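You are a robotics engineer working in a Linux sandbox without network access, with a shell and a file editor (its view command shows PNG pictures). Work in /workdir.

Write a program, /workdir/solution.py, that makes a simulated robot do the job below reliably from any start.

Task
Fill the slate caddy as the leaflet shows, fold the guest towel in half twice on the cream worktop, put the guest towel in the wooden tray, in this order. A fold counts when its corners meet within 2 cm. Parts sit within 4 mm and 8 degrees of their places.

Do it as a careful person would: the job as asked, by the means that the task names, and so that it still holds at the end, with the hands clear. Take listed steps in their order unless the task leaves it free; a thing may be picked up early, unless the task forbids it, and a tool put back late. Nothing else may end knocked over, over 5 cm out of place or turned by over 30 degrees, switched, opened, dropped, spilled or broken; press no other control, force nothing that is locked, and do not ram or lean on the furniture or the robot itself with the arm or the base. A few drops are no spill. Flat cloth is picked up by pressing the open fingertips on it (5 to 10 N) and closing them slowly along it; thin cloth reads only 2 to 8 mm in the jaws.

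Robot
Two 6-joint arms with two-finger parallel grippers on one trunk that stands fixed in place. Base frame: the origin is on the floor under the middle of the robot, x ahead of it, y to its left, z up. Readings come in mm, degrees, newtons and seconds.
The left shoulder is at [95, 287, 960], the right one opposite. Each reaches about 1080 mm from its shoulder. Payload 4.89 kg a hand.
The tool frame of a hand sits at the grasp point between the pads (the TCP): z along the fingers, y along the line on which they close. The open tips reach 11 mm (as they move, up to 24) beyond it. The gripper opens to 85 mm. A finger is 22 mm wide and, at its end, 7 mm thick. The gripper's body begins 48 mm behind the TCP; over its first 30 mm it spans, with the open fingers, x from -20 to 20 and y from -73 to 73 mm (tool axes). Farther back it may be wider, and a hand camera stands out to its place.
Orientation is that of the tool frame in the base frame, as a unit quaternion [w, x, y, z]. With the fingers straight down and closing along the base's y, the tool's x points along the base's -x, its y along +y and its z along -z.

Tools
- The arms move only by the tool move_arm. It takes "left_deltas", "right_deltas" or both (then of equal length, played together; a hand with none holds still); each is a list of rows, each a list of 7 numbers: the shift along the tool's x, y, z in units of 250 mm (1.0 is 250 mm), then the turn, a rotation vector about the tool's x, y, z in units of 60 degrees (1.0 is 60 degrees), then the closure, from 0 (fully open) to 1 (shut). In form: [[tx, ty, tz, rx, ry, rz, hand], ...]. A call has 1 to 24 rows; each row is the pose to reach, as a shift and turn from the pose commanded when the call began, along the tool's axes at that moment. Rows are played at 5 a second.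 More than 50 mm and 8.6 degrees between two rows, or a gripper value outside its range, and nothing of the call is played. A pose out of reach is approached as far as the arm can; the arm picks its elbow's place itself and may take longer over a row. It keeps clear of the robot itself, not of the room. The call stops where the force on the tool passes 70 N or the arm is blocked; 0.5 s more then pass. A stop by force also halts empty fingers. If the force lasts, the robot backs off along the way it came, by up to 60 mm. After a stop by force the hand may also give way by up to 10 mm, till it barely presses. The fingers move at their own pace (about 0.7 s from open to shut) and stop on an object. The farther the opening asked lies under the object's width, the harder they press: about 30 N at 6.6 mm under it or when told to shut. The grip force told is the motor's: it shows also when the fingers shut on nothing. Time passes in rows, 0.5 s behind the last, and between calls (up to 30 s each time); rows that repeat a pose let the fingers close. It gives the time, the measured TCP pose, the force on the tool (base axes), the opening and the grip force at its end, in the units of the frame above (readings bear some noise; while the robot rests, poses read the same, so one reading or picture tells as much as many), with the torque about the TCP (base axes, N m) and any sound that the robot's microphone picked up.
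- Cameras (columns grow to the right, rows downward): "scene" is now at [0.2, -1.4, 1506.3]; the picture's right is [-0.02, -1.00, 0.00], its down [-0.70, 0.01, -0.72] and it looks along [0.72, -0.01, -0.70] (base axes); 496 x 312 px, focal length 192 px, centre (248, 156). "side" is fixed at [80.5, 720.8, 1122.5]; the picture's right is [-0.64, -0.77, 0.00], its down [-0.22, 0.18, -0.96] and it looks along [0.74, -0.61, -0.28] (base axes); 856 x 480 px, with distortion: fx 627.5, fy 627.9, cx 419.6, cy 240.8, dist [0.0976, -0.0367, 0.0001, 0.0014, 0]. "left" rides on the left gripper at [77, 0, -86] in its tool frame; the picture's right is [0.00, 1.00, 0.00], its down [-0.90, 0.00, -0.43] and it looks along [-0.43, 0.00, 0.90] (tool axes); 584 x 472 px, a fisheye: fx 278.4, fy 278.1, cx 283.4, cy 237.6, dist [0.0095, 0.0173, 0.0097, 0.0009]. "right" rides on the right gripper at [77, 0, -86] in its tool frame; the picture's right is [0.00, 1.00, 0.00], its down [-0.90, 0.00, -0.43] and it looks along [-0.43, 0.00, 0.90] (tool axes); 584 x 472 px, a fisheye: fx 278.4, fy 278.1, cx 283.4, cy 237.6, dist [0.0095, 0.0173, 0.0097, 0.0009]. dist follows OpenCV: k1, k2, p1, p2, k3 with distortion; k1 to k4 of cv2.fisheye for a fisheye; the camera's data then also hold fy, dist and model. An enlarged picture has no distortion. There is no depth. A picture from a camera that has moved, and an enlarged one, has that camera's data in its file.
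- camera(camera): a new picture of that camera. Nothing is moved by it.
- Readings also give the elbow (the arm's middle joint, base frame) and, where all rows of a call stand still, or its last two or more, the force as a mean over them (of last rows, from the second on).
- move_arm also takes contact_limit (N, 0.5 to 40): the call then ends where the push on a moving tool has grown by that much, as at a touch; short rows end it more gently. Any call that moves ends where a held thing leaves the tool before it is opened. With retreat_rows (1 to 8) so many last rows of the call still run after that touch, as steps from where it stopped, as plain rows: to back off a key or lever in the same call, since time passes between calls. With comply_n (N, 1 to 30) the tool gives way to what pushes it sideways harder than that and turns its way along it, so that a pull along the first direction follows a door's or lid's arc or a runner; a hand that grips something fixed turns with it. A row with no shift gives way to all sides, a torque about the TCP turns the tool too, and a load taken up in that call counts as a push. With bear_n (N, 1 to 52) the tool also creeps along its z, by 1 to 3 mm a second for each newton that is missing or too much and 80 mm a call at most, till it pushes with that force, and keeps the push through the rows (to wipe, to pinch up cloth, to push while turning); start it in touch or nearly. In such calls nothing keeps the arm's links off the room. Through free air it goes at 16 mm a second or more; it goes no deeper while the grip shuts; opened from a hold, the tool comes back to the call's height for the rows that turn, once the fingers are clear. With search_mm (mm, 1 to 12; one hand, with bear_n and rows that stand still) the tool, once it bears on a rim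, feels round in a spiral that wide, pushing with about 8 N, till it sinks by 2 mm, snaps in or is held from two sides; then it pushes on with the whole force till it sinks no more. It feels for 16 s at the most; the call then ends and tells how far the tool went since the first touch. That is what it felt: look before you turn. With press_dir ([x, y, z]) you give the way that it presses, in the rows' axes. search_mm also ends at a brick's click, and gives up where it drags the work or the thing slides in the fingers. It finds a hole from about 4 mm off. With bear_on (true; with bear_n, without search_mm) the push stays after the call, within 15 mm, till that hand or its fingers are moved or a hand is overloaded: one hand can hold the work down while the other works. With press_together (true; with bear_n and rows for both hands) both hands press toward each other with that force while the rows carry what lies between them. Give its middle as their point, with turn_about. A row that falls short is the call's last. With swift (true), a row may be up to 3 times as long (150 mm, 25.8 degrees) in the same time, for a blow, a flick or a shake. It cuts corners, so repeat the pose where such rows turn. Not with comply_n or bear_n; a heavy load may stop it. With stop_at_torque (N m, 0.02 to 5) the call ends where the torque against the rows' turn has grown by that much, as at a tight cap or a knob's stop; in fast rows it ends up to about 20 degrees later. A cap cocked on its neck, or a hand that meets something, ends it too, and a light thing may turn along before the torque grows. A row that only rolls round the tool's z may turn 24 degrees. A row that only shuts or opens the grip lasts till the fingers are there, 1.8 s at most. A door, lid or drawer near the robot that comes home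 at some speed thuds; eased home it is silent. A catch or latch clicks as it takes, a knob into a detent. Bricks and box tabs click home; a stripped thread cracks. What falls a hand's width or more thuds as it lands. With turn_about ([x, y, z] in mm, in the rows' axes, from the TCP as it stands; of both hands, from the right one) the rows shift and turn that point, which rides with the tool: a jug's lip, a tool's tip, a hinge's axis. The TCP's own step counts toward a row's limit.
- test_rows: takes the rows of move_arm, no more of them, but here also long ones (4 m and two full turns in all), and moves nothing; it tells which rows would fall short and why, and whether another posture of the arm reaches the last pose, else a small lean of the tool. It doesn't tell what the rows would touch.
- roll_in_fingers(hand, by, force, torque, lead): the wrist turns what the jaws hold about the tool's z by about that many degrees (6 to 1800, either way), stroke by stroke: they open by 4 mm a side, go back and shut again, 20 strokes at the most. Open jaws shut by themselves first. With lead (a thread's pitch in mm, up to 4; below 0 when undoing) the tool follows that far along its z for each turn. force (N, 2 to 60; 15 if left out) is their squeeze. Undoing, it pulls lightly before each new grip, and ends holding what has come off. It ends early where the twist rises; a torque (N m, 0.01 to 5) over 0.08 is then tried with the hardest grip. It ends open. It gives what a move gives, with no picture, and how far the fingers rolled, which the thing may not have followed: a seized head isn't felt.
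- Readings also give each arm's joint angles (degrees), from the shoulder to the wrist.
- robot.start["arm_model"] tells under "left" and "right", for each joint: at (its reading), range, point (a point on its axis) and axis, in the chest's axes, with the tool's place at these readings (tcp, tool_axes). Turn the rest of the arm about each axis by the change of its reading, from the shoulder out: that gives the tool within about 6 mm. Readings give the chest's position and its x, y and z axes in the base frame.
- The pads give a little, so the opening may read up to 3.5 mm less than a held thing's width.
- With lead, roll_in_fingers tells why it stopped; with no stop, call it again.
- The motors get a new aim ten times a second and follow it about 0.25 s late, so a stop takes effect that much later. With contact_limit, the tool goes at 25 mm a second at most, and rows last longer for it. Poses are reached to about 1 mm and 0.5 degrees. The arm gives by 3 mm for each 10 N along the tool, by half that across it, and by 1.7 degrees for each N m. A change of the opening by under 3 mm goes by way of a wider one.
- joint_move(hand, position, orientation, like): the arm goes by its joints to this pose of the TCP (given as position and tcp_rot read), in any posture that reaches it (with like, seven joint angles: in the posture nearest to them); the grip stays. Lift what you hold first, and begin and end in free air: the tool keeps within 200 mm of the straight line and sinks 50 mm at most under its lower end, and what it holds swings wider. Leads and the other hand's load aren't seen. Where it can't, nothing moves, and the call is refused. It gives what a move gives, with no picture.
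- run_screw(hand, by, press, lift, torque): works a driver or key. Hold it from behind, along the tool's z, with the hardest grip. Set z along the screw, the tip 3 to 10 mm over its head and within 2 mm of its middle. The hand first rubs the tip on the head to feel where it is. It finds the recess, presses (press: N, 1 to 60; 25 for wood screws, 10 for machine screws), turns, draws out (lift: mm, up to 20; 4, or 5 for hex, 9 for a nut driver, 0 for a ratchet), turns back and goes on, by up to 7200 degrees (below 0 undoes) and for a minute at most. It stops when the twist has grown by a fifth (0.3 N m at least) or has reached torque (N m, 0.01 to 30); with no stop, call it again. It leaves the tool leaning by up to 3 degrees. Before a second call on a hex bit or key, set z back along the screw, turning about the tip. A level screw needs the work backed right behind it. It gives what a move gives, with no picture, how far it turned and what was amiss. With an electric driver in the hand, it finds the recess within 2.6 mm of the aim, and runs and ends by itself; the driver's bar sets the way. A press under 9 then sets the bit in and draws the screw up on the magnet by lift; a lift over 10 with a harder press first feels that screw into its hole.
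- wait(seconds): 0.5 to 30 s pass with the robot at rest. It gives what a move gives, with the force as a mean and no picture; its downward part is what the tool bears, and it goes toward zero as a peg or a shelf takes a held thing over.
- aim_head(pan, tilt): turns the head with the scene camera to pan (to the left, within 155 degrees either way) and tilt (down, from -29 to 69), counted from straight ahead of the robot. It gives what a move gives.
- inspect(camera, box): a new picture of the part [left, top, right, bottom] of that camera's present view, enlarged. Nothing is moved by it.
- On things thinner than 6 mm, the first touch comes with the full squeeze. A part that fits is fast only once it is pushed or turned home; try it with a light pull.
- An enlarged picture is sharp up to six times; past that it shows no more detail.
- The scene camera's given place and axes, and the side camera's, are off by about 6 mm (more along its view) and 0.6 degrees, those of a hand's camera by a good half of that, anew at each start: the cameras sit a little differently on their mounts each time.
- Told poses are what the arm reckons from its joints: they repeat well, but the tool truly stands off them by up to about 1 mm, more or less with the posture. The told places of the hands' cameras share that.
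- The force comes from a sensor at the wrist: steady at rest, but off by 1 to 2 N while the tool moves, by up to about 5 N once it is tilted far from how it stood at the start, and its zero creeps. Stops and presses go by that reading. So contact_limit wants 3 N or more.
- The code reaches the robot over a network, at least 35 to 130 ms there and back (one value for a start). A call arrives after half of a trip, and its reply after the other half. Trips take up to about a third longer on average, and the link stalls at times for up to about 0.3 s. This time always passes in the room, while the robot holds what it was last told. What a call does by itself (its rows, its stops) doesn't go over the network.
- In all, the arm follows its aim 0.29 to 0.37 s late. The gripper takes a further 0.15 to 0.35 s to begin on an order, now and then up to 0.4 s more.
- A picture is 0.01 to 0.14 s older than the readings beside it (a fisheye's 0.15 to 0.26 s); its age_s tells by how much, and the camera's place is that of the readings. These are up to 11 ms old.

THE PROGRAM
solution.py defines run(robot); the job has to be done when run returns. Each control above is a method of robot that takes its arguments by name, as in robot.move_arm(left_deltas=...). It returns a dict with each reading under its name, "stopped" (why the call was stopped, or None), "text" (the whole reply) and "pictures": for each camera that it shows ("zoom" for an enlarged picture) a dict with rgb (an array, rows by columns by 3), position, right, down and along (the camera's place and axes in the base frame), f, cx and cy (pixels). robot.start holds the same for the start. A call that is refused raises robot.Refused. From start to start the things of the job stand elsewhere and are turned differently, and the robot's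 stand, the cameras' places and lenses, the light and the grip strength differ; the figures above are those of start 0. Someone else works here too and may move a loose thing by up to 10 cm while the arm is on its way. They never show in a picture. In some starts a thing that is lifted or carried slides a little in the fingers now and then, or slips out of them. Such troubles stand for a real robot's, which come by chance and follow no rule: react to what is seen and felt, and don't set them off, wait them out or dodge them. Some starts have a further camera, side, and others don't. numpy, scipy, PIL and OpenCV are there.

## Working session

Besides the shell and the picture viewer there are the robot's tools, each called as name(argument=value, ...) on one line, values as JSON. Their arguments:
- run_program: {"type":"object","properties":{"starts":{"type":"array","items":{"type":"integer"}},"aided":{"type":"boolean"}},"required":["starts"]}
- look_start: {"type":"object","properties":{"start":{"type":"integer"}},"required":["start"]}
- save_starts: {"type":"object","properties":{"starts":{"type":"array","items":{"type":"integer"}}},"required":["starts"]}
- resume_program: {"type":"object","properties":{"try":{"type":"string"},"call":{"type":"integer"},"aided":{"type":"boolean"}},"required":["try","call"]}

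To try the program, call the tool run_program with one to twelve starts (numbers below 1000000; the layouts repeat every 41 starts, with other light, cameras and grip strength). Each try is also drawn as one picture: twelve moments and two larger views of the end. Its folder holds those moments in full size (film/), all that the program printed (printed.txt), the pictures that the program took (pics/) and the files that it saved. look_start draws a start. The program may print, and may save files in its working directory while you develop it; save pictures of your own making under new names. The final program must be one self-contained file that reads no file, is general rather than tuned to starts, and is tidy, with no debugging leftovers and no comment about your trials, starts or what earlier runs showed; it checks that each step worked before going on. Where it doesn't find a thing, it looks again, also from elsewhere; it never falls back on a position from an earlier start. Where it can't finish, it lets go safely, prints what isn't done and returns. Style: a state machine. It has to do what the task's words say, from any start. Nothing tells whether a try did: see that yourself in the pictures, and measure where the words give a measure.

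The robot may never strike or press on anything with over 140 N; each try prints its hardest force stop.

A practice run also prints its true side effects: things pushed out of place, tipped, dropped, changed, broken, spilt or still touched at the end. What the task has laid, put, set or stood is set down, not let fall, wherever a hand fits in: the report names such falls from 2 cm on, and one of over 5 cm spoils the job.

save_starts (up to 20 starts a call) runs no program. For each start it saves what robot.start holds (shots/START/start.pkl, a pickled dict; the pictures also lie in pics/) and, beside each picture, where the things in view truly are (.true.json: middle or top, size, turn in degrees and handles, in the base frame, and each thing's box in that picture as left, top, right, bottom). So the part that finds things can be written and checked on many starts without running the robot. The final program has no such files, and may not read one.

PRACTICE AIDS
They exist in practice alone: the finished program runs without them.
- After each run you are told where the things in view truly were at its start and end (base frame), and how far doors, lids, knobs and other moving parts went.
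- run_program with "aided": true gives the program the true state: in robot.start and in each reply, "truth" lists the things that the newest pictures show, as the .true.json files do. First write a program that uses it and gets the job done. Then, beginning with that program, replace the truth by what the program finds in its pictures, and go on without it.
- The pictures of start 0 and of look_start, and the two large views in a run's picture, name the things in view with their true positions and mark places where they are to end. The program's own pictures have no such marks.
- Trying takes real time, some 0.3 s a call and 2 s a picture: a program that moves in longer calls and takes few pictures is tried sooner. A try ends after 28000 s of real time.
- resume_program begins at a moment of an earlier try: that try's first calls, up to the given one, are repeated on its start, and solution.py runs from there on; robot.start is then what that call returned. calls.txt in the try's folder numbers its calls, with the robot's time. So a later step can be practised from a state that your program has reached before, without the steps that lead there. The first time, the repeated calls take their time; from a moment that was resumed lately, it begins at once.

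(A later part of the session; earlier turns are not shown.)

run_program(starts=[0,2,5,13,16,20,17,36], aided=true)

```text
start 0: the program ran to its end; ended at 917 s after 327 calls; force stops 0; side effects: hk mini on the floor; picture: runs/042_start0/film.png
truly, at the start (base frame, mm): slate caddy middle [807.0, 306.0, 753.0], turned -85.0 degrees; mini shampoo middle [830.0, 526.0, 780.0], turned 172.0 degrees; mini conditioner middle [709.0, 460.0, 780.0], turned 136.0 degrees; mini lotion middle [757.0, 576.0, 780.0], turned -74.0 degrees; mini shower gel middle [936.0, 408.0, 780.0], turned 3.0 degrees; guest soap middle [857.0, 432.0, 770.0], turned -27.0 degrees; dental kit middle [928.0, 143.0, 782.0], turned -108.0 degrees; guest towel middle [853.0, -72.0, 762.0], its own corners [[858.0, 17.0, 743.0], [818.0, -114.0, 743.0], [831.0, -202.0, 752.0], [909.0, -4.0, 744.0]], 25% lying open; cream worktop top [1005.0, 0.0, 740.0], turned -90.0 degrees; towel tray top [820.0, -335.0, 746.0], turned -90.0 degrees
truly, at the end (base frame, mm): slate caddy middle [807.0, 306.0, 753.0], turned -85.0 degrees; mini shampoo middle [830.0, 526.0, 780.0], turned 172.0 degrees; mini conditioner middle [-67.0, 390.0, 14.0], turned -25.0 degrees; mini lotion middle [785.0, 303.0, 786.0], turned -98.0 degrees; mini shower gel middle [829.0, 308.0, 786.0], turned 105.0 degrees; guest soap middle [871.0, 312.0, 776.0], turned -85.0 degrees; dental kit middle [917.0, 317.0, 788.0], turned 95.0 degrees; guest towel middle [853.0, -72.0, 762.0], its own corners [[858.0, 17.0, 743.0], [818.0, -114.0, 743.0], [831.0, -202.0, 752.0], [909.0, -4.0, 744.0]], 25% lying open; cream worktop top [1005.0, 0.0, 740.0], turned -90.0 degrees; towel tray top [820.0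, -335.0, 746.0], turned -90.0 degrees
inspect_part: the conditioner is nowhere to be seen
inspect_part: the conditioner is nowhere to be seen
inspect_part: the conditioner is nowhere to be seen
inspect_part: the conditioner is nowhere to be seen

start 2: the program ran to its end; ended at 635 s after 364 calls; force stops 0; side effects: none; picture: runs/042_start2/film.png
truly, at the start (base frame, mm): slate caddy middle [823.0, 234.0, 753.0], turned 86.0 degrees; mini shampoo middle [941.0, 354.0, 780.0], turned -171.0 degrees; mini conditioner middle [873.0, 422.0, 780.0], turned -3.0 degrees; mini lotion middle [800.0, 318.0, 780.0], turned 171.0 degrees; mini shower gel middle [808.0, 433.0, 780.0], turned -97.0 degrees; guest soap middle [861.0, 316.0, 770.0], turned -177.0 degrees; dental kit middle [766.0, 529.0, 782.0], turned 104.0 degrees; guest towel middle [844.0, -16.0, 761.0], its own corners [[880.0, 69.0, 743.0], [796.0, -40.0, 743.0], [775.0, -128.0, 750.0], [926.0, 27.0, 744.0]], 26% lying open; cream worktop top [1005.0, 0.0, 740.0], turned -90.0 degrees; towel tray top [820.0, -335.0, 746.0], turned -90.0 degrees
truly, at the end (base frame, mm): slate caddy middle [823.0, 234.0, 753.0], turned 86.0 degrees; mini shampoo middle [933.0, 227.0, 786.0], turned 101.0 degrees; mini conditioner middle [889.0, 229.0, 786.0], turned -22.0 degrees; mini lotion middle [845.0, 232.0, 786.0], turned -48.0 degrees; mini shower gel middle [801.0, 235.0, 786.0], turned -113.0 degrees; guest soap middle [758.0, 239.0, 776.0], turned -94.0 degrees; dental kit middle [712.0, 241.0, 788.0], turned 86.0 degrees; guest towel middle [845.0, -16.0, 761.0], its own corners [[880.0, 69.0, 743.0], [796.0, -40.0, 743.0], [775.0, -128.0, 750.0], [926.0, 27.0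, 744.0]], 26% lying open; cream worktop top [1005.0, 0.0, 740.0], turned -90.0 degrees; towel tray top [820.0, -335.0, 746.0], turned -90.0 degrees

start 5: the program ran to its end; ended at 588 s after 405 calls; force stops 0; side effects: none; picture: runs/042_start5/film.png
truly, at the start (base frame, mm): slate caddy middle [815.0, 215.0, 753.0], turned 87.0 degrees; mini shampoo middle [722.0, 499.0, 780.0], turned -5.0 degrees; mini conditioner middle [652.0, 340.0, 780.0], turned 126.0 degrees; mini lotion middle [906.0, 527.0, 780.0], turned 138.0 degrees; mini shower gel middle [798.0, 444.0, 780.0], turned 70.0 degrees; guest soap middle [810.0, 387.0, 770.0], turned 37.0 degrees; dental kit middle [714.0, 315.0, 782.0], turned 58.0 degrees; guest towel middle [790.0, -9.0, 762.0], its own corners [[831.0, 74.0, 743.0], [738.0, -29.0, 743.0], [711.0, -116.0, 752.0], [871.0, 23.0, 744.0]], 26% lying open; cream worktop top [955.0, 50.0, 740.0], turned -90.0 degrees; towel tray top [770.0, -285.0, 746.0], turned -90.0 degrees; wooden tray middle [770.0, -285.0, 751.0], turned -90.0 degrees; leaflet middle [1078.0, 267.0, 873.0], turned -92.0 degrees
truly, at the end (base frame, mm): slate caddy middle [811.0, 216.0, 753.0], turned 86.0 degrees; mini shampoo middle [722.0, 499.0, 780.0], turned -5.0 degrees; mini conditioner middle [652.0, 340.0, 780.0], turned 126.0 degrees; mini lotion middle [906.0, 527.0, 780.0], turned 138.0 degrees; mini shower gel middle [756.0, 578.0, 754.0], turned -68.0 degrees; guest soap middle [766.0, 219.0, 778.0], turned 84.0 degrees; dental kit middle [701.0, 224.0, 788.0], turned 86.0 degrees; guest towel middle [790.0, -9.0, 762.0], its own corners [[831.0, 74.0, 743.0], [738.0, -29.0, 743.0], [711.0, -116.0, 752.0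], [871.0, 23.0, 744.0]], 26% lying open; cream worktop top [955.0, 50.0, 740.0], turned -90.0 degrees; towel tray top [770.0, -285.0, 746.0], turned -90.0 degrees
Not done: the shower gel is not in the caddy; the lotion is not in the caddy; the conditioner is not in the caddy; the shampoo is not in the caddy; the towel is not folded twice; the towel is not in the tray.

start 13: the program ran to its end; ended at 671 s after 370 calls; force stops 0; side effects: none; picture: runs/042_start13/film.png
truly, at the start (base frame, mm): slate caddy middle [780.0, 352.0, 753.0], turned -94.0 degrees; mini shampoo middle [806.0, 435.0, 780.0], turned -40.0 degrees; mini conditioner middle [724.0, 449.0, 780.0], turned 7.0 degrees; mini lotion middle [728.0, 503.0, 780.0], turned 7.0 degrees; mini shower gel middle [880.0, 542.0, 780.0], turned 170.0 degrees; guest soap middle [804.0, 658.0, 770.0], turned -169.0 degrees; dental kit middle [847.0, 195.0, 782.0], turned 20.0 degrees; guest towel middle [815.0, 99.0, 761.0], its own corners [[824.0, 208.0, 743.0], [772.0, 65.0, 743.0], [773.0, -31.0, 743.0], [879.0, 164.0, 743.0]], 27% lying open; cream worktop top [955.0, 100.0, 740.0], turned -90.0 degrees; towel tray top [770.0, -235.0, 746.0], turned -90.0 degrees; wooden tray middle [770.0, -235.0, 751.0], turned -90.0 degrees
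truly, at the end (base frame, mm): slate caddy middle [780.0, 352.0, 753.0], turned -94.0 degrees; mini shampoo middle [803.0, 437.0, 780.0], turned -41.0 degrees; mini conditioner middle [688.0, 467.0, 754.0], turned 63.0 degrees; mini lotion middle [680.0, 412.0, 754.0], turned -97.0 degrees; mini shower gel middle [802.0, 350.0, 786.0], turned 113.0 degrees; guest soap middle [845.0, 348.0, 776.0], turned 87.0 degrees; dental kit middle [890.0, 346.0, 788.0], turned 86.0 degrees; guest towel middle [815.0, 99.0, 761.0], its own corners [[822.0, 210.0, 743.0], [772.0, 65.0, 743.0], [773.0, -31.0, 743.0], [879.0, 164.0, 743.0]], 27% lying open; cream worktop top [955.0, 100.0, 740.0], turned -90.0 degrees; towel tray top [770.0, -235.0, 746.0], turned -90.0 degrees
Not done: the lotion is not in the caddy; the conditioner is not in the caddy; the shampoo is not in the caddy; the towel is not folded twice; the towel is not in the tray.

start 16: the program ran to its end; ended at 508 s after 289 calls; force stops 0; side effects: none; picture: runs/042_start16/film.png
truly, at the start (base frame, mm): slate caddy middle [816.0, 335.0, 753.0], turned 81.0 degrees; mini shampoo middle [894.0, 641.0, 780.0], turned 41.0 degrees; mini conditioner middle [876.0, 531.0, 780.0], turned 113.0 degrees; mini lotion middle [700.0, 623.0, 780.0], turned -11.0 degrees; mini shower gel middle [620.0, 466.0, 780.0], turned -97.0 degrees; guest soap middle [764.0, 466.0, 770.0], turned 0.0 degrees; dental kit middle [820.0, 461.0, 782.0], turned -173.0 degrees; guest towel middle [773.0, 53.0, 762.0], its own corners [[802.0, 131.0, 743.0], [725.0, 24.0, 743.0], [711.0, -58.0, 746.0], [847.0, 100.0, 744.0]], 26% lying open; cream worktop top [955.0, 100.0, 740.0], turned -90.0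 degrees; towel tray top [770.0, -235.0, 746.0], turned -90.0 degrees
truly, at the end (base frame, mm): slate caddy middle [816.0, 335.0, 753.0], turned 81.0 degrees; mini shampoo middle [925.0, 317.0, 786.0], turned 17.0 degrees; mini conditioner middle [882.0, 324.0, 786.0], turned -50.0 degrees; mini lotion middle [838.0, 331.0, 786.0], turned -35.0 degrees; mini shower gel middle [794.0, 338.0, 786.0], turned -50.0 degrees; guest soap middle [751.0, 345.0, 776.0], turned -99.0 degrees; dental kit middle [707.0, 353.0, 788.0], turned 81.0 degrees; guest towel middle [773.0, 53.0, 762.0], its own corners [[802.0, 131.0, 743.0], [725.0, 24.0, 743.0], [711.0, -58.0, 746.0], [847.0, 100.0, 744.0]], 26% lying open; cream worktop top [955.0, 100.0, 740.0], turned -90.0 degrees; towel tray top [770.0, -235.0, 746.0], turned -90.0 degrees
set_part_down: stopped in row 9 (left hand): the held thing left the tool; the commanded pose is now the measured one

start 20: the program ran to its end; ended at 602 s after 359 calls; force stops 0; side effects: none; picture: runs/042_start20/film.png
truly, at the start (base frame, mm): slate caddy middle [813.0, 189.0, 753.0], turned -92.0 degrees; mini shampoo middle [940.0, 330.0, 780.0], turned -19.0 degrees; mini conditioner middle [828.0, 268.0, 780.0], turned -120.0 degrees; mini lotion middle [793.0, 385.0, 780.0], turned 164.0 degrees; mini shower gel middle [736.0, 344.0, 780.0], turned -173.0 degrees; guest soap middle [847.0, 109.0, 770.0], turned -35.0 degrees; dental kit middle [668.0, 328.0, 782.0], turned -141.0 degrees; guest towel middle [769.0, -98.0, 762.0], its own corners [[766.0, -7.0, 743.0], [733.0, -140.0, 743.0], [760.0, -237.0, 764.0], [829.0, -25.0, 744.0]], 26% lying open; cream worktop top [955.0, -100.0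, 740.0], turned -90.0 degrees; towel tray top [770.0, -435.0, 746.0], turned -90.0 degrees
truly, at the end (base frame, mm): slate caddy middle [814.0, 191.0, 753.0], turned -92.0 degrees; mini shampoo middle [705.0, 193.0, 786.0], turned -103.0 degrees; mini conditioner middle [749.0, 192.0, 786.0], turned -24.0 degrees; mini lotion middle [791.0, 192.0, 786.0], turned 148.0 degrees; mini shower gel middle [836.0, 190.0, 786.0], turned -38.0 degrees; guest soap middle [879.0, 189.0, 776.0], turned 89.0 degrees; dental kit middle [925.0, 188.0, 788.0], turned 88.0 degrees; guest towel middle [769.0, -98.0, 762.0], its own corners [[766.0, -8.0, 743.0], [733.0, -140.0, 743.0], [760.0, -237.0, 764.0], [829.0, -25.0, 744.0]], 26% lying open; cream worktop top [955.0, -100.0, 740.0], turned -90.0 degrees; towel tray top [770.0, -435.0, 746.0], turned -90.0 degrees
carry_part: stopped in row 9 (left hand): the held thing left the tool; the commanded pose is now the measured one

start 17: the program ran to its end; ended at 985 s after 419 calls; force stops 0; side effects: hk mini on the floor; picture: runs/042_start17/film.png
truly, at the start (base frame, mm): slate caddy middle [776.0, 280.0, 753.0], turned -81.0 degrees; mini shampoo middle [743.0, 446.0, 780.0], turned 53.0 degrees; mini conditioner middle [756.0, 384.0, 780.0], turned 79.0 degrees; mini lotion middle [859.0, 509.0, 780.0], turned -7.0 degrees; mini shower gel middle [602.0, 499.0, 780.0], turned 117.0 degrees; guest soap middle [652.0, 644.0, 770.0], turned -176.0 degrees; dental kit middle [696.0, 395.0, 782.0], turned 173.0 degrees; guest towel middle [755.0, 42.0, 761.0], its own corners [[822.0, 104.0, 743.0], [702.0, 38.0, 743.0], [653.0, -35.0, 749.0], [854.0, 44.0, 743.0]], 26% lying open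; cream worktop top [955.0, 100.0, 740.0], turned -90.0 degrees; towel tray top [770.0, -235.0, 746.0], turned -90.0 degrees; wooden tray middle [770.0, -235.0, 751.0], turned -90.0 degrees
truly, at the end (base frame, mm): slate caddy middle [776.0, 280.0, 753.0], turned -81.0 degrees; mini shampoo middle [745.0, 419.0, 780.0], turned 44.0 degrees; mini conditioner middle [-29.0, 340.0, 14.0], turned 98.0 degrees; mini lotion middle [755.0, 277.0, 786.0], turned 66.0 degrees; mini shower gel middle [798.0, 283.0, 786.0], turned 58.0 degrees; guest soap middle [841.0, 290.0, 776.0], turned 99.0 degrees; dental kit middle [886.0, 298.0, 788.0], turned -81.0 degrees; guest towel middle [755.0, 42.0, 761.0], its own corners [[822.0, 104.0, 743.0], [702.0, 38.0, 743.0], [653.0, -35.0, 749.0], [854.0, 44.0, 743.0]], 26% lying open; cream worktop top [955.0, 100.0, 740.0], turned -90.0 degrees; towel tray top [770.0, -235.0, 746.0], turned -90.0 degrees; leaflet middle [1105.0, 120.0, 873.0], turned -78.0 degrees
carry_part: stopped in row 9 (left hand): the held thing left the tool; the commanded pose is now the measured one
set_part_down: stopped in row 14 (left hand): the held thing left the tool; the commanded pose is now the measured one
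pick_part: there is no way to take the conditioner
set_part_down: stopped in row 10 (left hand): the held thing left the tool; the commanded pose is now the measured one
pick_part: there is no way to take the conditioner
inspect_part: the conditioner is nowhere to be seen

start 36: the program ran to its end; ended at 901 s after 297 calls; force stops 0; side effects: hk dental on the floor; picture: runs/042_start36/film.png
truly, at the start (base frame, mm): slate caddy middle [773.0, 243.0, 753.0], turned 92.0 degrees; mini shampoo middle [717.0, 436.0, 780.0], turned 140.0 degrees; mini conditioner middle [743.0, 522.0, 780.0], turned 175.0 degrees; mini lotion middle [814.0, 436.0, 780.0], turned -38.0 degrees; mini shower gel middle [761.0, 612.0, 780.0], turned -86.0 degrees; guest soap middle [927.0, 340.0, 770.0], turned -162.0 degrees; dental kit middle [963.0, 547.0, 782.0], turned 5.0 degrees; guest towel middle [759.0, 0.0, 761.0], its own corners [[821.0, 61.0, 743.0], [706.0, -6.0, 743.0], [659.0, -82.0, 746.0], [856.0, 8.0, 743.0]], 26% lying open; cream worktop top [955.0, 50.0, 740.0], turned -90.0 degrees; towel tray top [770.0, -285.0, 746.0], turned -90.0 degrees; wooden tray middle [770.0, -285.0, 751.0], turned -90.0 degrees
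truly, at the end (base frame, mm): slate caddy middle [773.0, 243.0, 753.0], turned 92.0 degrees; mini shampoo middle [717.0, 436.0, 780.0], turned 140.0 degrees; mini conditioner middle [743.0, 522.0, 780.0], turned 175.0 degrees; mini lotion middle [814.0, 436.0, 780.0], turned -38.0 degrees; mini shower gel middle [761.0, 612.0, 780.0], turned -86.0 degrees; guest soap middle [927.0, 340.0, 770.0], turned -162.0 degrees; dental kit middle [52.0, 380.0, 9.0], turned -12.0 degrees; guest towel middle [759.0, 0.0, 761.0], its own corners [[821.0, 61.0, 743.0], [706.0, -6.0, 743.0], [659.0, -82.0, 746.0], [856.0, 8.0, 743.0]], 26% lying open; cream worktop top [955.0, 50.0, 740.0], turned -90.0 degrees; towel tray top [770.0, -285.0, 746.0], turned -90.0 degrees
choose_part: the dental kit is nowhere to be seen
choose_part: the dental kit is nowhere to be seen
choose_part: the dental kit is nowhere to be seen
choose_part: the dental kit is nowhere to be seen
choose_part: the dental kit is nowhere to be seen
choose_part: the dental kit is nowhere to be seen
choose_part: the dental kit is nowhere to be seen
choose_part: the dental kit is nowhere to be seen
choose_part: the dental kit is nowhere to be seen
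choose_part: the dental kit is nowhere to be seen
```

```bash
cd /workdir; ls; wc -l dev/*.py
```

```text
__pycache__
dev
log.txt
out
pics
runs
shots
solution.py
start0
0:(820,-335) g504 p383; 1:(770,-435) g363 p589; 2:(820,-335) g435 p556; 3:(770,-435) g365 p494; 4:(770,-335) g430 p616; 5:(770,-285) g368 p505; 6:(820,-335) g477 p423; 7:(770,-285) g457 p379; 8:(770,-335) g388 p403; 9:(770,-335) g434 p557; 10:(770,-335) g384 p601; 11:(820,-435) g406 p598; 12:(820,-335) g394 p567; 13:(770,-235) g453 p335; 14:(770,-435) g393 p547; 15:(770,-435) g377 p597; 16:(770,-235) g424 p601; 17:(770,-235) g369 p524; 18:(770,-435) g421 p574; 19:(770,-385) g367 p589; 20:(770,-435) g494 p449; 21:(820,-335) g421 p590; 22:(770,-435) g396 p637; 23:(770,-235) g453 p613; 24:(770,-435) g383 p549; 25:(770,-435) g471 p348; 26:(770,-435) g392 p526; 27:(770,-435) g515 p403; 28:(770,-335) g374 p564; 29:(770,-435) g410 p520; 30:(770,-435) g446 p643; 31:(770,-435) g469 p311; 32:(770,-435) g482 p443; 33:(820,-385) g498 p360; 34:(770,-235) g499 p378; 35:(770,-335) g485 p375; 36:(770,-285) g398 p530; 37:(770,-435) g510 p386; 38:(770,-435) g388 p583; 39:(770,-435) g375 p512; 40:(770,-285) g395 p645
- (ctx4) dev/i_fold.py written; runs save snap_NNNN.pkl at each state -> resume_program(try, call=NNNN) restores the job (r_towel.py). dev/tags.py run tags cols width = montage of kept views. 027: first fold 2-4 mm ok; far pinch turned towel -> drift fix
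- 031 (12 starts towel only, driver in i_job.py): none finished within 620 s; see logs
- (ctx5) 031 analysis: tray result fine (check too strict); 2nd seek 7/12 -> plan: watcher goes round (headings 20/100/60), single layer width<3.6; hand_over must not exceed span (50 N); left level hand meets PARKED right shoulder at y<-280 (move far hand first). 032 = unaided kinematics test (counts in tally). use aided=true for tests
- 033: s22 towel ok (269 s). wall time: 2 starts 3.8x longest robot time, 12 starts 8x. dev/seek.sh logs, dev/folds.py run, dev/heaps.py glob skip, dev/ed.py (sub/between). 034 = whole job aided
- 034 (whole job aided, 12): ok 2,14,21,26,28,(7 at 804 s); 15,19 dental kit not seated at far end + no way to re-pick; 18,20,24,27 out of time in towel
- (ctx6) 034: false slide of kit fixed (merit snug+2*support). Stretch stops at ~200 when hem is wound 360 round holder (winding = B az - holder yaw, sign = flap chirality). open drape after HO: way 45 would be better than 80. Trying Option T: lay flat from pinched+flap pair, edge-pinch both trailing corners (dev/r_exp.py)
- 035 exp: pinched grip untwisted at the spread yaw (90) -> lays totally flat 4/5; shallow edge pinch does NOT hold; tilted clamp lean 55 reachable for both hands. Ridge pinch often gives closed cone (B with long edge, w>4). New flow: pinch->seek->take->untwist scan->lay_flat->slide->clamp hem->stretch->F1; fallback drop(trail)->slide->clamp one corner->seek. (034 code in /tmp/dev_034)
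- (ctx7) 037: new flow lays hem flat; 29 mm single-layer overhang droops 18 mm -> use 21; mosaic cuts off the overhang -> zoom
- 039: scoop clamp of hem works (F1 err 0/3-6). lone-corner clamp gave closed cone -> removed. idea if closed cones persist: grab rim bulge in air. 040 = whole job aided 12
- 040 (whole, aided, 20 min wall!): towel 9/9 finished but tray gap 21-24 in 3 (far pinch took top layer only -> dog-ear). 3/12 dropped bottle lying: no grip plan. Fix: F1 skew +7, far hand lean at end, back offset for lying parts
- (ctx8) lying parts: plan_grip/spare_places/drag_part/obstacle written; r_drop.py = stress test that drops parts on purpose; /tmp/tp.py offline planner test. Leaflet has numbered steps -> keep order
   286 dev/a_base.py
   144 dev/b_view.py
   405 dev/c_shapes.py
   228 dev/d_find.py
    27 dev/e1.py
    16 dev/e10.py
    16 dev/e11.py
    34 dev/e12.py
     9 dev/e13.py
    21 dev/e14.py
    15 dev/e15.py
    28 dev/e2.py
    58 dev/e3.py
    31 dev/e4.py
    47 dev/e5.py
    18 dev/e6.py
    71 dev/e7.py
    23 dev/e8.py
    24 dev/e9.py
     4 dev/ed.py
   114 dev/f_grip.py
    17 dev/folds.py
   529 dev/g_caddy.py
   159 dev/h_cloth.py
   412 dev/h_spread.py
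    20 dev/hang.py
    20 dev/heaps.py
   228 dev/i_fold.py
    54 dev/i_job.py
     8 dev/ld.py
    11 dev/lib.py
    17 dev/mont.py
     6 dev/r_all.py
    11 dev/r_caddy.py
    23 dev/r_drop.py
    65 dev/r_exp.py
     7 dev/r_towel.py
    33 dev/s1.py
    12 dev/summ.py
    19 dev/t_find.py
    25 dev/t_kin.py
    13 dev/tags.py
    23 dev/tcal.py
    19 dev/v_scan.py
    29 dev/vv.py
    77 dev/x0.py
    44 dev/x_dev.py
    23 dev/x_fold.py
    93 dev/x_log.py
  3616 total
```

```bash
cd /workdir; cat dev/drops.sh; cat dev/mk.sh; cat dev/r_drop.py; cat dev/r_all.py; cat dev/x_log.py
```

```text
#!/bin/bash
# drops.sh run start [lines]: what follows each drop
awk -v L=${3:-14} '/DROPPED|left the tool;/{n=0; on=1} on&&!/STATE|track caddy|via spot|^  File|^    |^$|Trouble:|RECOVER/{ if(!/ part / || /lying|none|TILT/){ if(n++<L) print substr($0,1,128)} } /release_part/{on=0}' /workdir/runs/$1_start$2/log.txt
#!/bin/bash
# mk.sh runner [extra...]: development build
cd /workdir/dev; cat a_base.py b_view.py c_shapes.py d_find.py f_grip.py g_caddy.py $(ls h_*.py i_*.py 2>/dev/null) x_log.py "$@" > ../solution.py; python3 -m py_compile ../solution.py && wc -l ../solution.py

STOP=('examine_towel',); T_MAX=900
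MOST_VISITS.update(take_stock=40)
def run(robot):
    global S
    S=Spy(robot); J=Job(S); S.job=J
    rg=np.random.default_rng(int(abs(robot.start['left_position'][0])*10)); done=set(); carry=J.carry_part
    def carry_part():
        part=J.part
        if part.name not in done and J.grip.centred and not J.obstacle:
            done.add(part.name)
            _,place=best_place(FILLER,J.grip,J.seat_places(),J.things(part))
            if place and rg.uniform()<0.6:
                J.axes=J.caddy.R.T@place[1]; goal=within_reach(FILLER,J.over_seat(100)); now=J.arms.aim[FILLER]
                a,b=[within_reach(FILLER,p.lifted(TRAVEL_Z)) for p in (now,goal)]
                J.arms.move({FILLER:a}); n=max(2,int(dist(a.p,b.p)/46)+1,int(np.hypot(a.yaw-b.yaw,dist(a.lean,b.lean))/7.5)+1); k=rg.integers(1,n+1)
                J.arms.play({FILLER:[a.toward(b,j/n).but(gap=0 if j<k else 70) for j in range(1,n+1)]}); J.arms.wait(1.5); S.snap()
                T=S.truth.get(TN.get(part.name,part.name)) or S.truth.get('mini '+part.name)
                note('DROPPED',part.name,k,n,T['centre'],'tilt',T['tilt'],'in caddy',J.caddy.own(T['centre']))
                return J.recover_part
        return carry()
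    J.carry_part=carry_part
    J.run(); note('end',time.time()-S.t0)

STOP=(); T_MAX=1100
def run(robot):
    global S
    S=Spy(robot); J=Job(S); S.job=J
    J.run(); note('end',time.time()-S.t0)

import time, pickle, builtins, traceback
_LOG=open('log.txt','a')
def _f(v):
    if isinstance(v,(float,np.floating)): return f'{v:.2f}' if abs(v)<10 else f'{v:.1f}'
    if isinstance(v,(np.ndarray,list,tuple)): return '['+' '.join(_f(x) for x in v)+']'
    return str(v)
def note(*a): builtins.print(f"[{S.n} {S.r['t']:.0f}s]",*map(_f,a),file=_LOG,flush=True)
TN={'caddy':'slate caddy','tray':'wooden tray','soap':'guest soap'}
class Spy:
    def __init__(s,robot):
        s._r=robot; s.start=robot.start; s.Refused=robot.Refused; s.truth={}; s._note(robot.start); s.n=0; s.t0=time.time(); s.k=0; s.last=None
    def _note(s,r):
        for t in r.get('truth') or []: s.truth[t['name']]=t
        if 'left_position' in r: s.r=r
        return r
    def __getattr__(s,k):
        f=getattr(s._r,k)
        def g(**a):
            r=s._note(f(**a)); s.n+=1
            if r.get('stopped') and 'changed by as much' not in r['stopped']: note('  STOP',r['stopped'][:200])
            if 'ound' in r.get('text','') and 'sound' in r: note('  SOUND',r.get('sound'))
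            return r
        return g
    def err(s,t):
        T=t.name!='tray' and s.truth.get(TN.get(t.name,t.name)) or s.truth.get('mini '+t.name)
        if t.p is None: return 'none'
        if not T: return '@'+_f(t.middle)+('' if t.standing else ' lying')
        return 'e'+_f(t.middle-T['centre']+[0,0,-0.5*(t.size[2]%2 and isinstance(t,Bottle))])+('' if isinstance(t,Bottle) else f" y{wrap(bearing(t.R[:,1])-T['yaw'],180):.1f}")+(f" TILT{T['tilt']}" if T['tilt'] else '')+('' if t.standing else ' lying')
    def keep(s,tag,v,yes=True):
        if not yes: return
        s.k+=1
        d={k:x for k,x in vars(v).items() if k in('rgb','told_origin','told_axes','focal','middle','fisheye','size','area')}
        pickle.dump(dict(tag=tag,view=d,error=v.camera.error,white=v.camera.white,screens=[(x.p,x.radii) for x in v.screens],truth=dict(s.truth),n=s.n,
            aim={h:vars(s.job.arms.measured(h)) for h in HANDS},things={t.name:(t.p,t.R) for t in s.job.things()}),open(f'v{s.k:03d}.pkl','wb'))
    def first(s,J,state): return state if s.start.get('t',1)<0.01 else restore(J)
    def enter(s,J,name):
        note('STATE',name); snapshot(J,name)
        return name in STOP or s.r['t']>T_MAX
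    def own(s): return np.array(s.truth['guest towel']['own_corners']) if 'guest towel' in s.truth else np.zeros((4,3))
    def st(s,tag=''):
        r=s.r; note(tag,*[f"{h[0]} {np.round(r[h+'_position']).astype(int).tolist()} F{r[h+'_force']} w{r[h+'_grip_width']}" for h in HANDS])
    def tw(s,tag=''):
        if 'guest towel' not in s.truth: return
        t=s.truth['guest towel']; note('    towel',tag,np.array(t['own_corners']).astype(int).tolist(),'open',t['lies_open'],'top',t['top_z'])
    def snap(s):
        if s.truth: s.camera(camera='scene')
    def near(s,p,R=np.eye(3)):
        C=s.own(); k=np.argmin(np.linalg.norm(C-p,axis=1)); return f"c{k}"+_f(np.round((C[k]-p)@R).astype(int))
    def nb(s,J,view,corners,way):
        H=J.arms.aim[J.holder]; C=s.own(); k=np.argmin(np.linalg.norm(C-H.p,axis=1)); B=C[3-k]; d=B-H.p
        e=[np.linalg.norm(np.cross(unit(c.p-view.origin),B-view.origin)) for c in corners]
        note(f'  look yaw {H.yaw:.0f}/{way:.0f} holds c{k}@{dist(C[k],H.p):.0f} B r{np.hypot(*d[:2]):.0f} az{bearing(d):.0f} dz{d[2]:.0f}',*[f"{'B' if x<15 else 'x'}(e{x:.0f} d{H.p[2]-c.p[2]:.0f} a{c.angle:.0f} s{np.degrees(np.arcsin(c.edges[:,2].min())):.0f})" for x,c in zip(e,corners)])
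def _plain(v):
    if isinstance(v,Thing): return ('T',v.name)
    if isinstance(v,(Pose,Grip,Flap,Sheet,Corner)): return ('O',type(v).__name__,{k:_plain(x) for k,x in vars(v).items()})
    if isinstance(v,dict): return ('D',{k:_plain(x) for k,x in v.items()})
    if isinstance(v,list): return ('L',[_plain(x) for x in v])
    if isinstance(v,tuple): return ('U',[_plain(x) for x in v])
    if callable(v): return ('M',v.__name__)
    return ('V',v)
def _unplain(J,v,T):
    k=v[0]
    if k=='T': return T[v[1]]
    if k=='O':
        c=globals()[v[1]]; o=c.__new__(c); vars(o).update({a:_unplain(J,x,T) for a,x in v[2].items()}); return o
    if k=='D': return {a:_unplain(J,x,T) for a,x in v[1].items()}
    if k=='L': return [_unplain(J,x,T) for x in v[1]]
    if k=='U': return tuple(_unplain(J,x,T) for x in v[1])
    if k=='M': return getattr(J,v[1])
    return v[1]
def snapshot(J,name):
    d=dict(state=name,n=S.n,t=S.r['t'],pos=[S.r[h+'_position'] for h in HANDS],truth=S.truth,
        attrs={k:_plain(v) for k,v in vars(J).items() if k not in('robot','arms','eyes') and not callable(v)},aim=_plain(J.arms.aim),
        things={t.name:(t.p,t.R) for t in (J.caddy,J.tray,J.leaflet,J.worktop,*J.parts)},upset=[t.name for t in J.parts if t.upset],
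        cams={k:(c.error,c.white) for k,c in J.eyes.cameras.items()},area=J.eyes.area)
    pickle.dump(d,open(f'snap_{S.n:04d}.pkl','wb'))
def restore(J):
    import glob
    J.arms.wait(0.5); r=S.r; pos=np.array([r[h+'_position'] for h in HANDS]); best=None
    for f in glob.glob('/workdir/runs/*/snap_*.pkl'):
        d=pickle.load(open(f,'rb')); e=np.abs(pos-d['pos']).sum()+abs(r['t']-0.7-d['t'])
        if best is None or e<best[0]: best=(e,f,d)
    e,f,d=best; S.n=d['n']+1; S.truth=d['truth']; note('RESUME',f,e,d['state'])
    T={t.name:t for t in (J.caddy,J.tray,J.leaflet,J.worktop,*J.parts)}
    for n,(p,R) in d['things'].items(): T[n].p,T[n].R=p,R
    for n in d.get('upset',[]): T[n].upset=True
    for k,v in d['attrs'].items(): setattr(J,k,_unplain(J,v,T))
    for k,(e,w) in d['cams'].items(): J.eyes.cameras[k].error,J.eyes.cameras[k].white=e,w
    J.eyes.area=d['area']; J.arms.aim=_unplain(J,d['aim'],T)
    if J.seated: J.settle_seated()
    J.eyes.wide=J.eyes.view('scene',S.camera(camera='scene')['pictures']['scene'])
    return getattr(J,d['state'])
```

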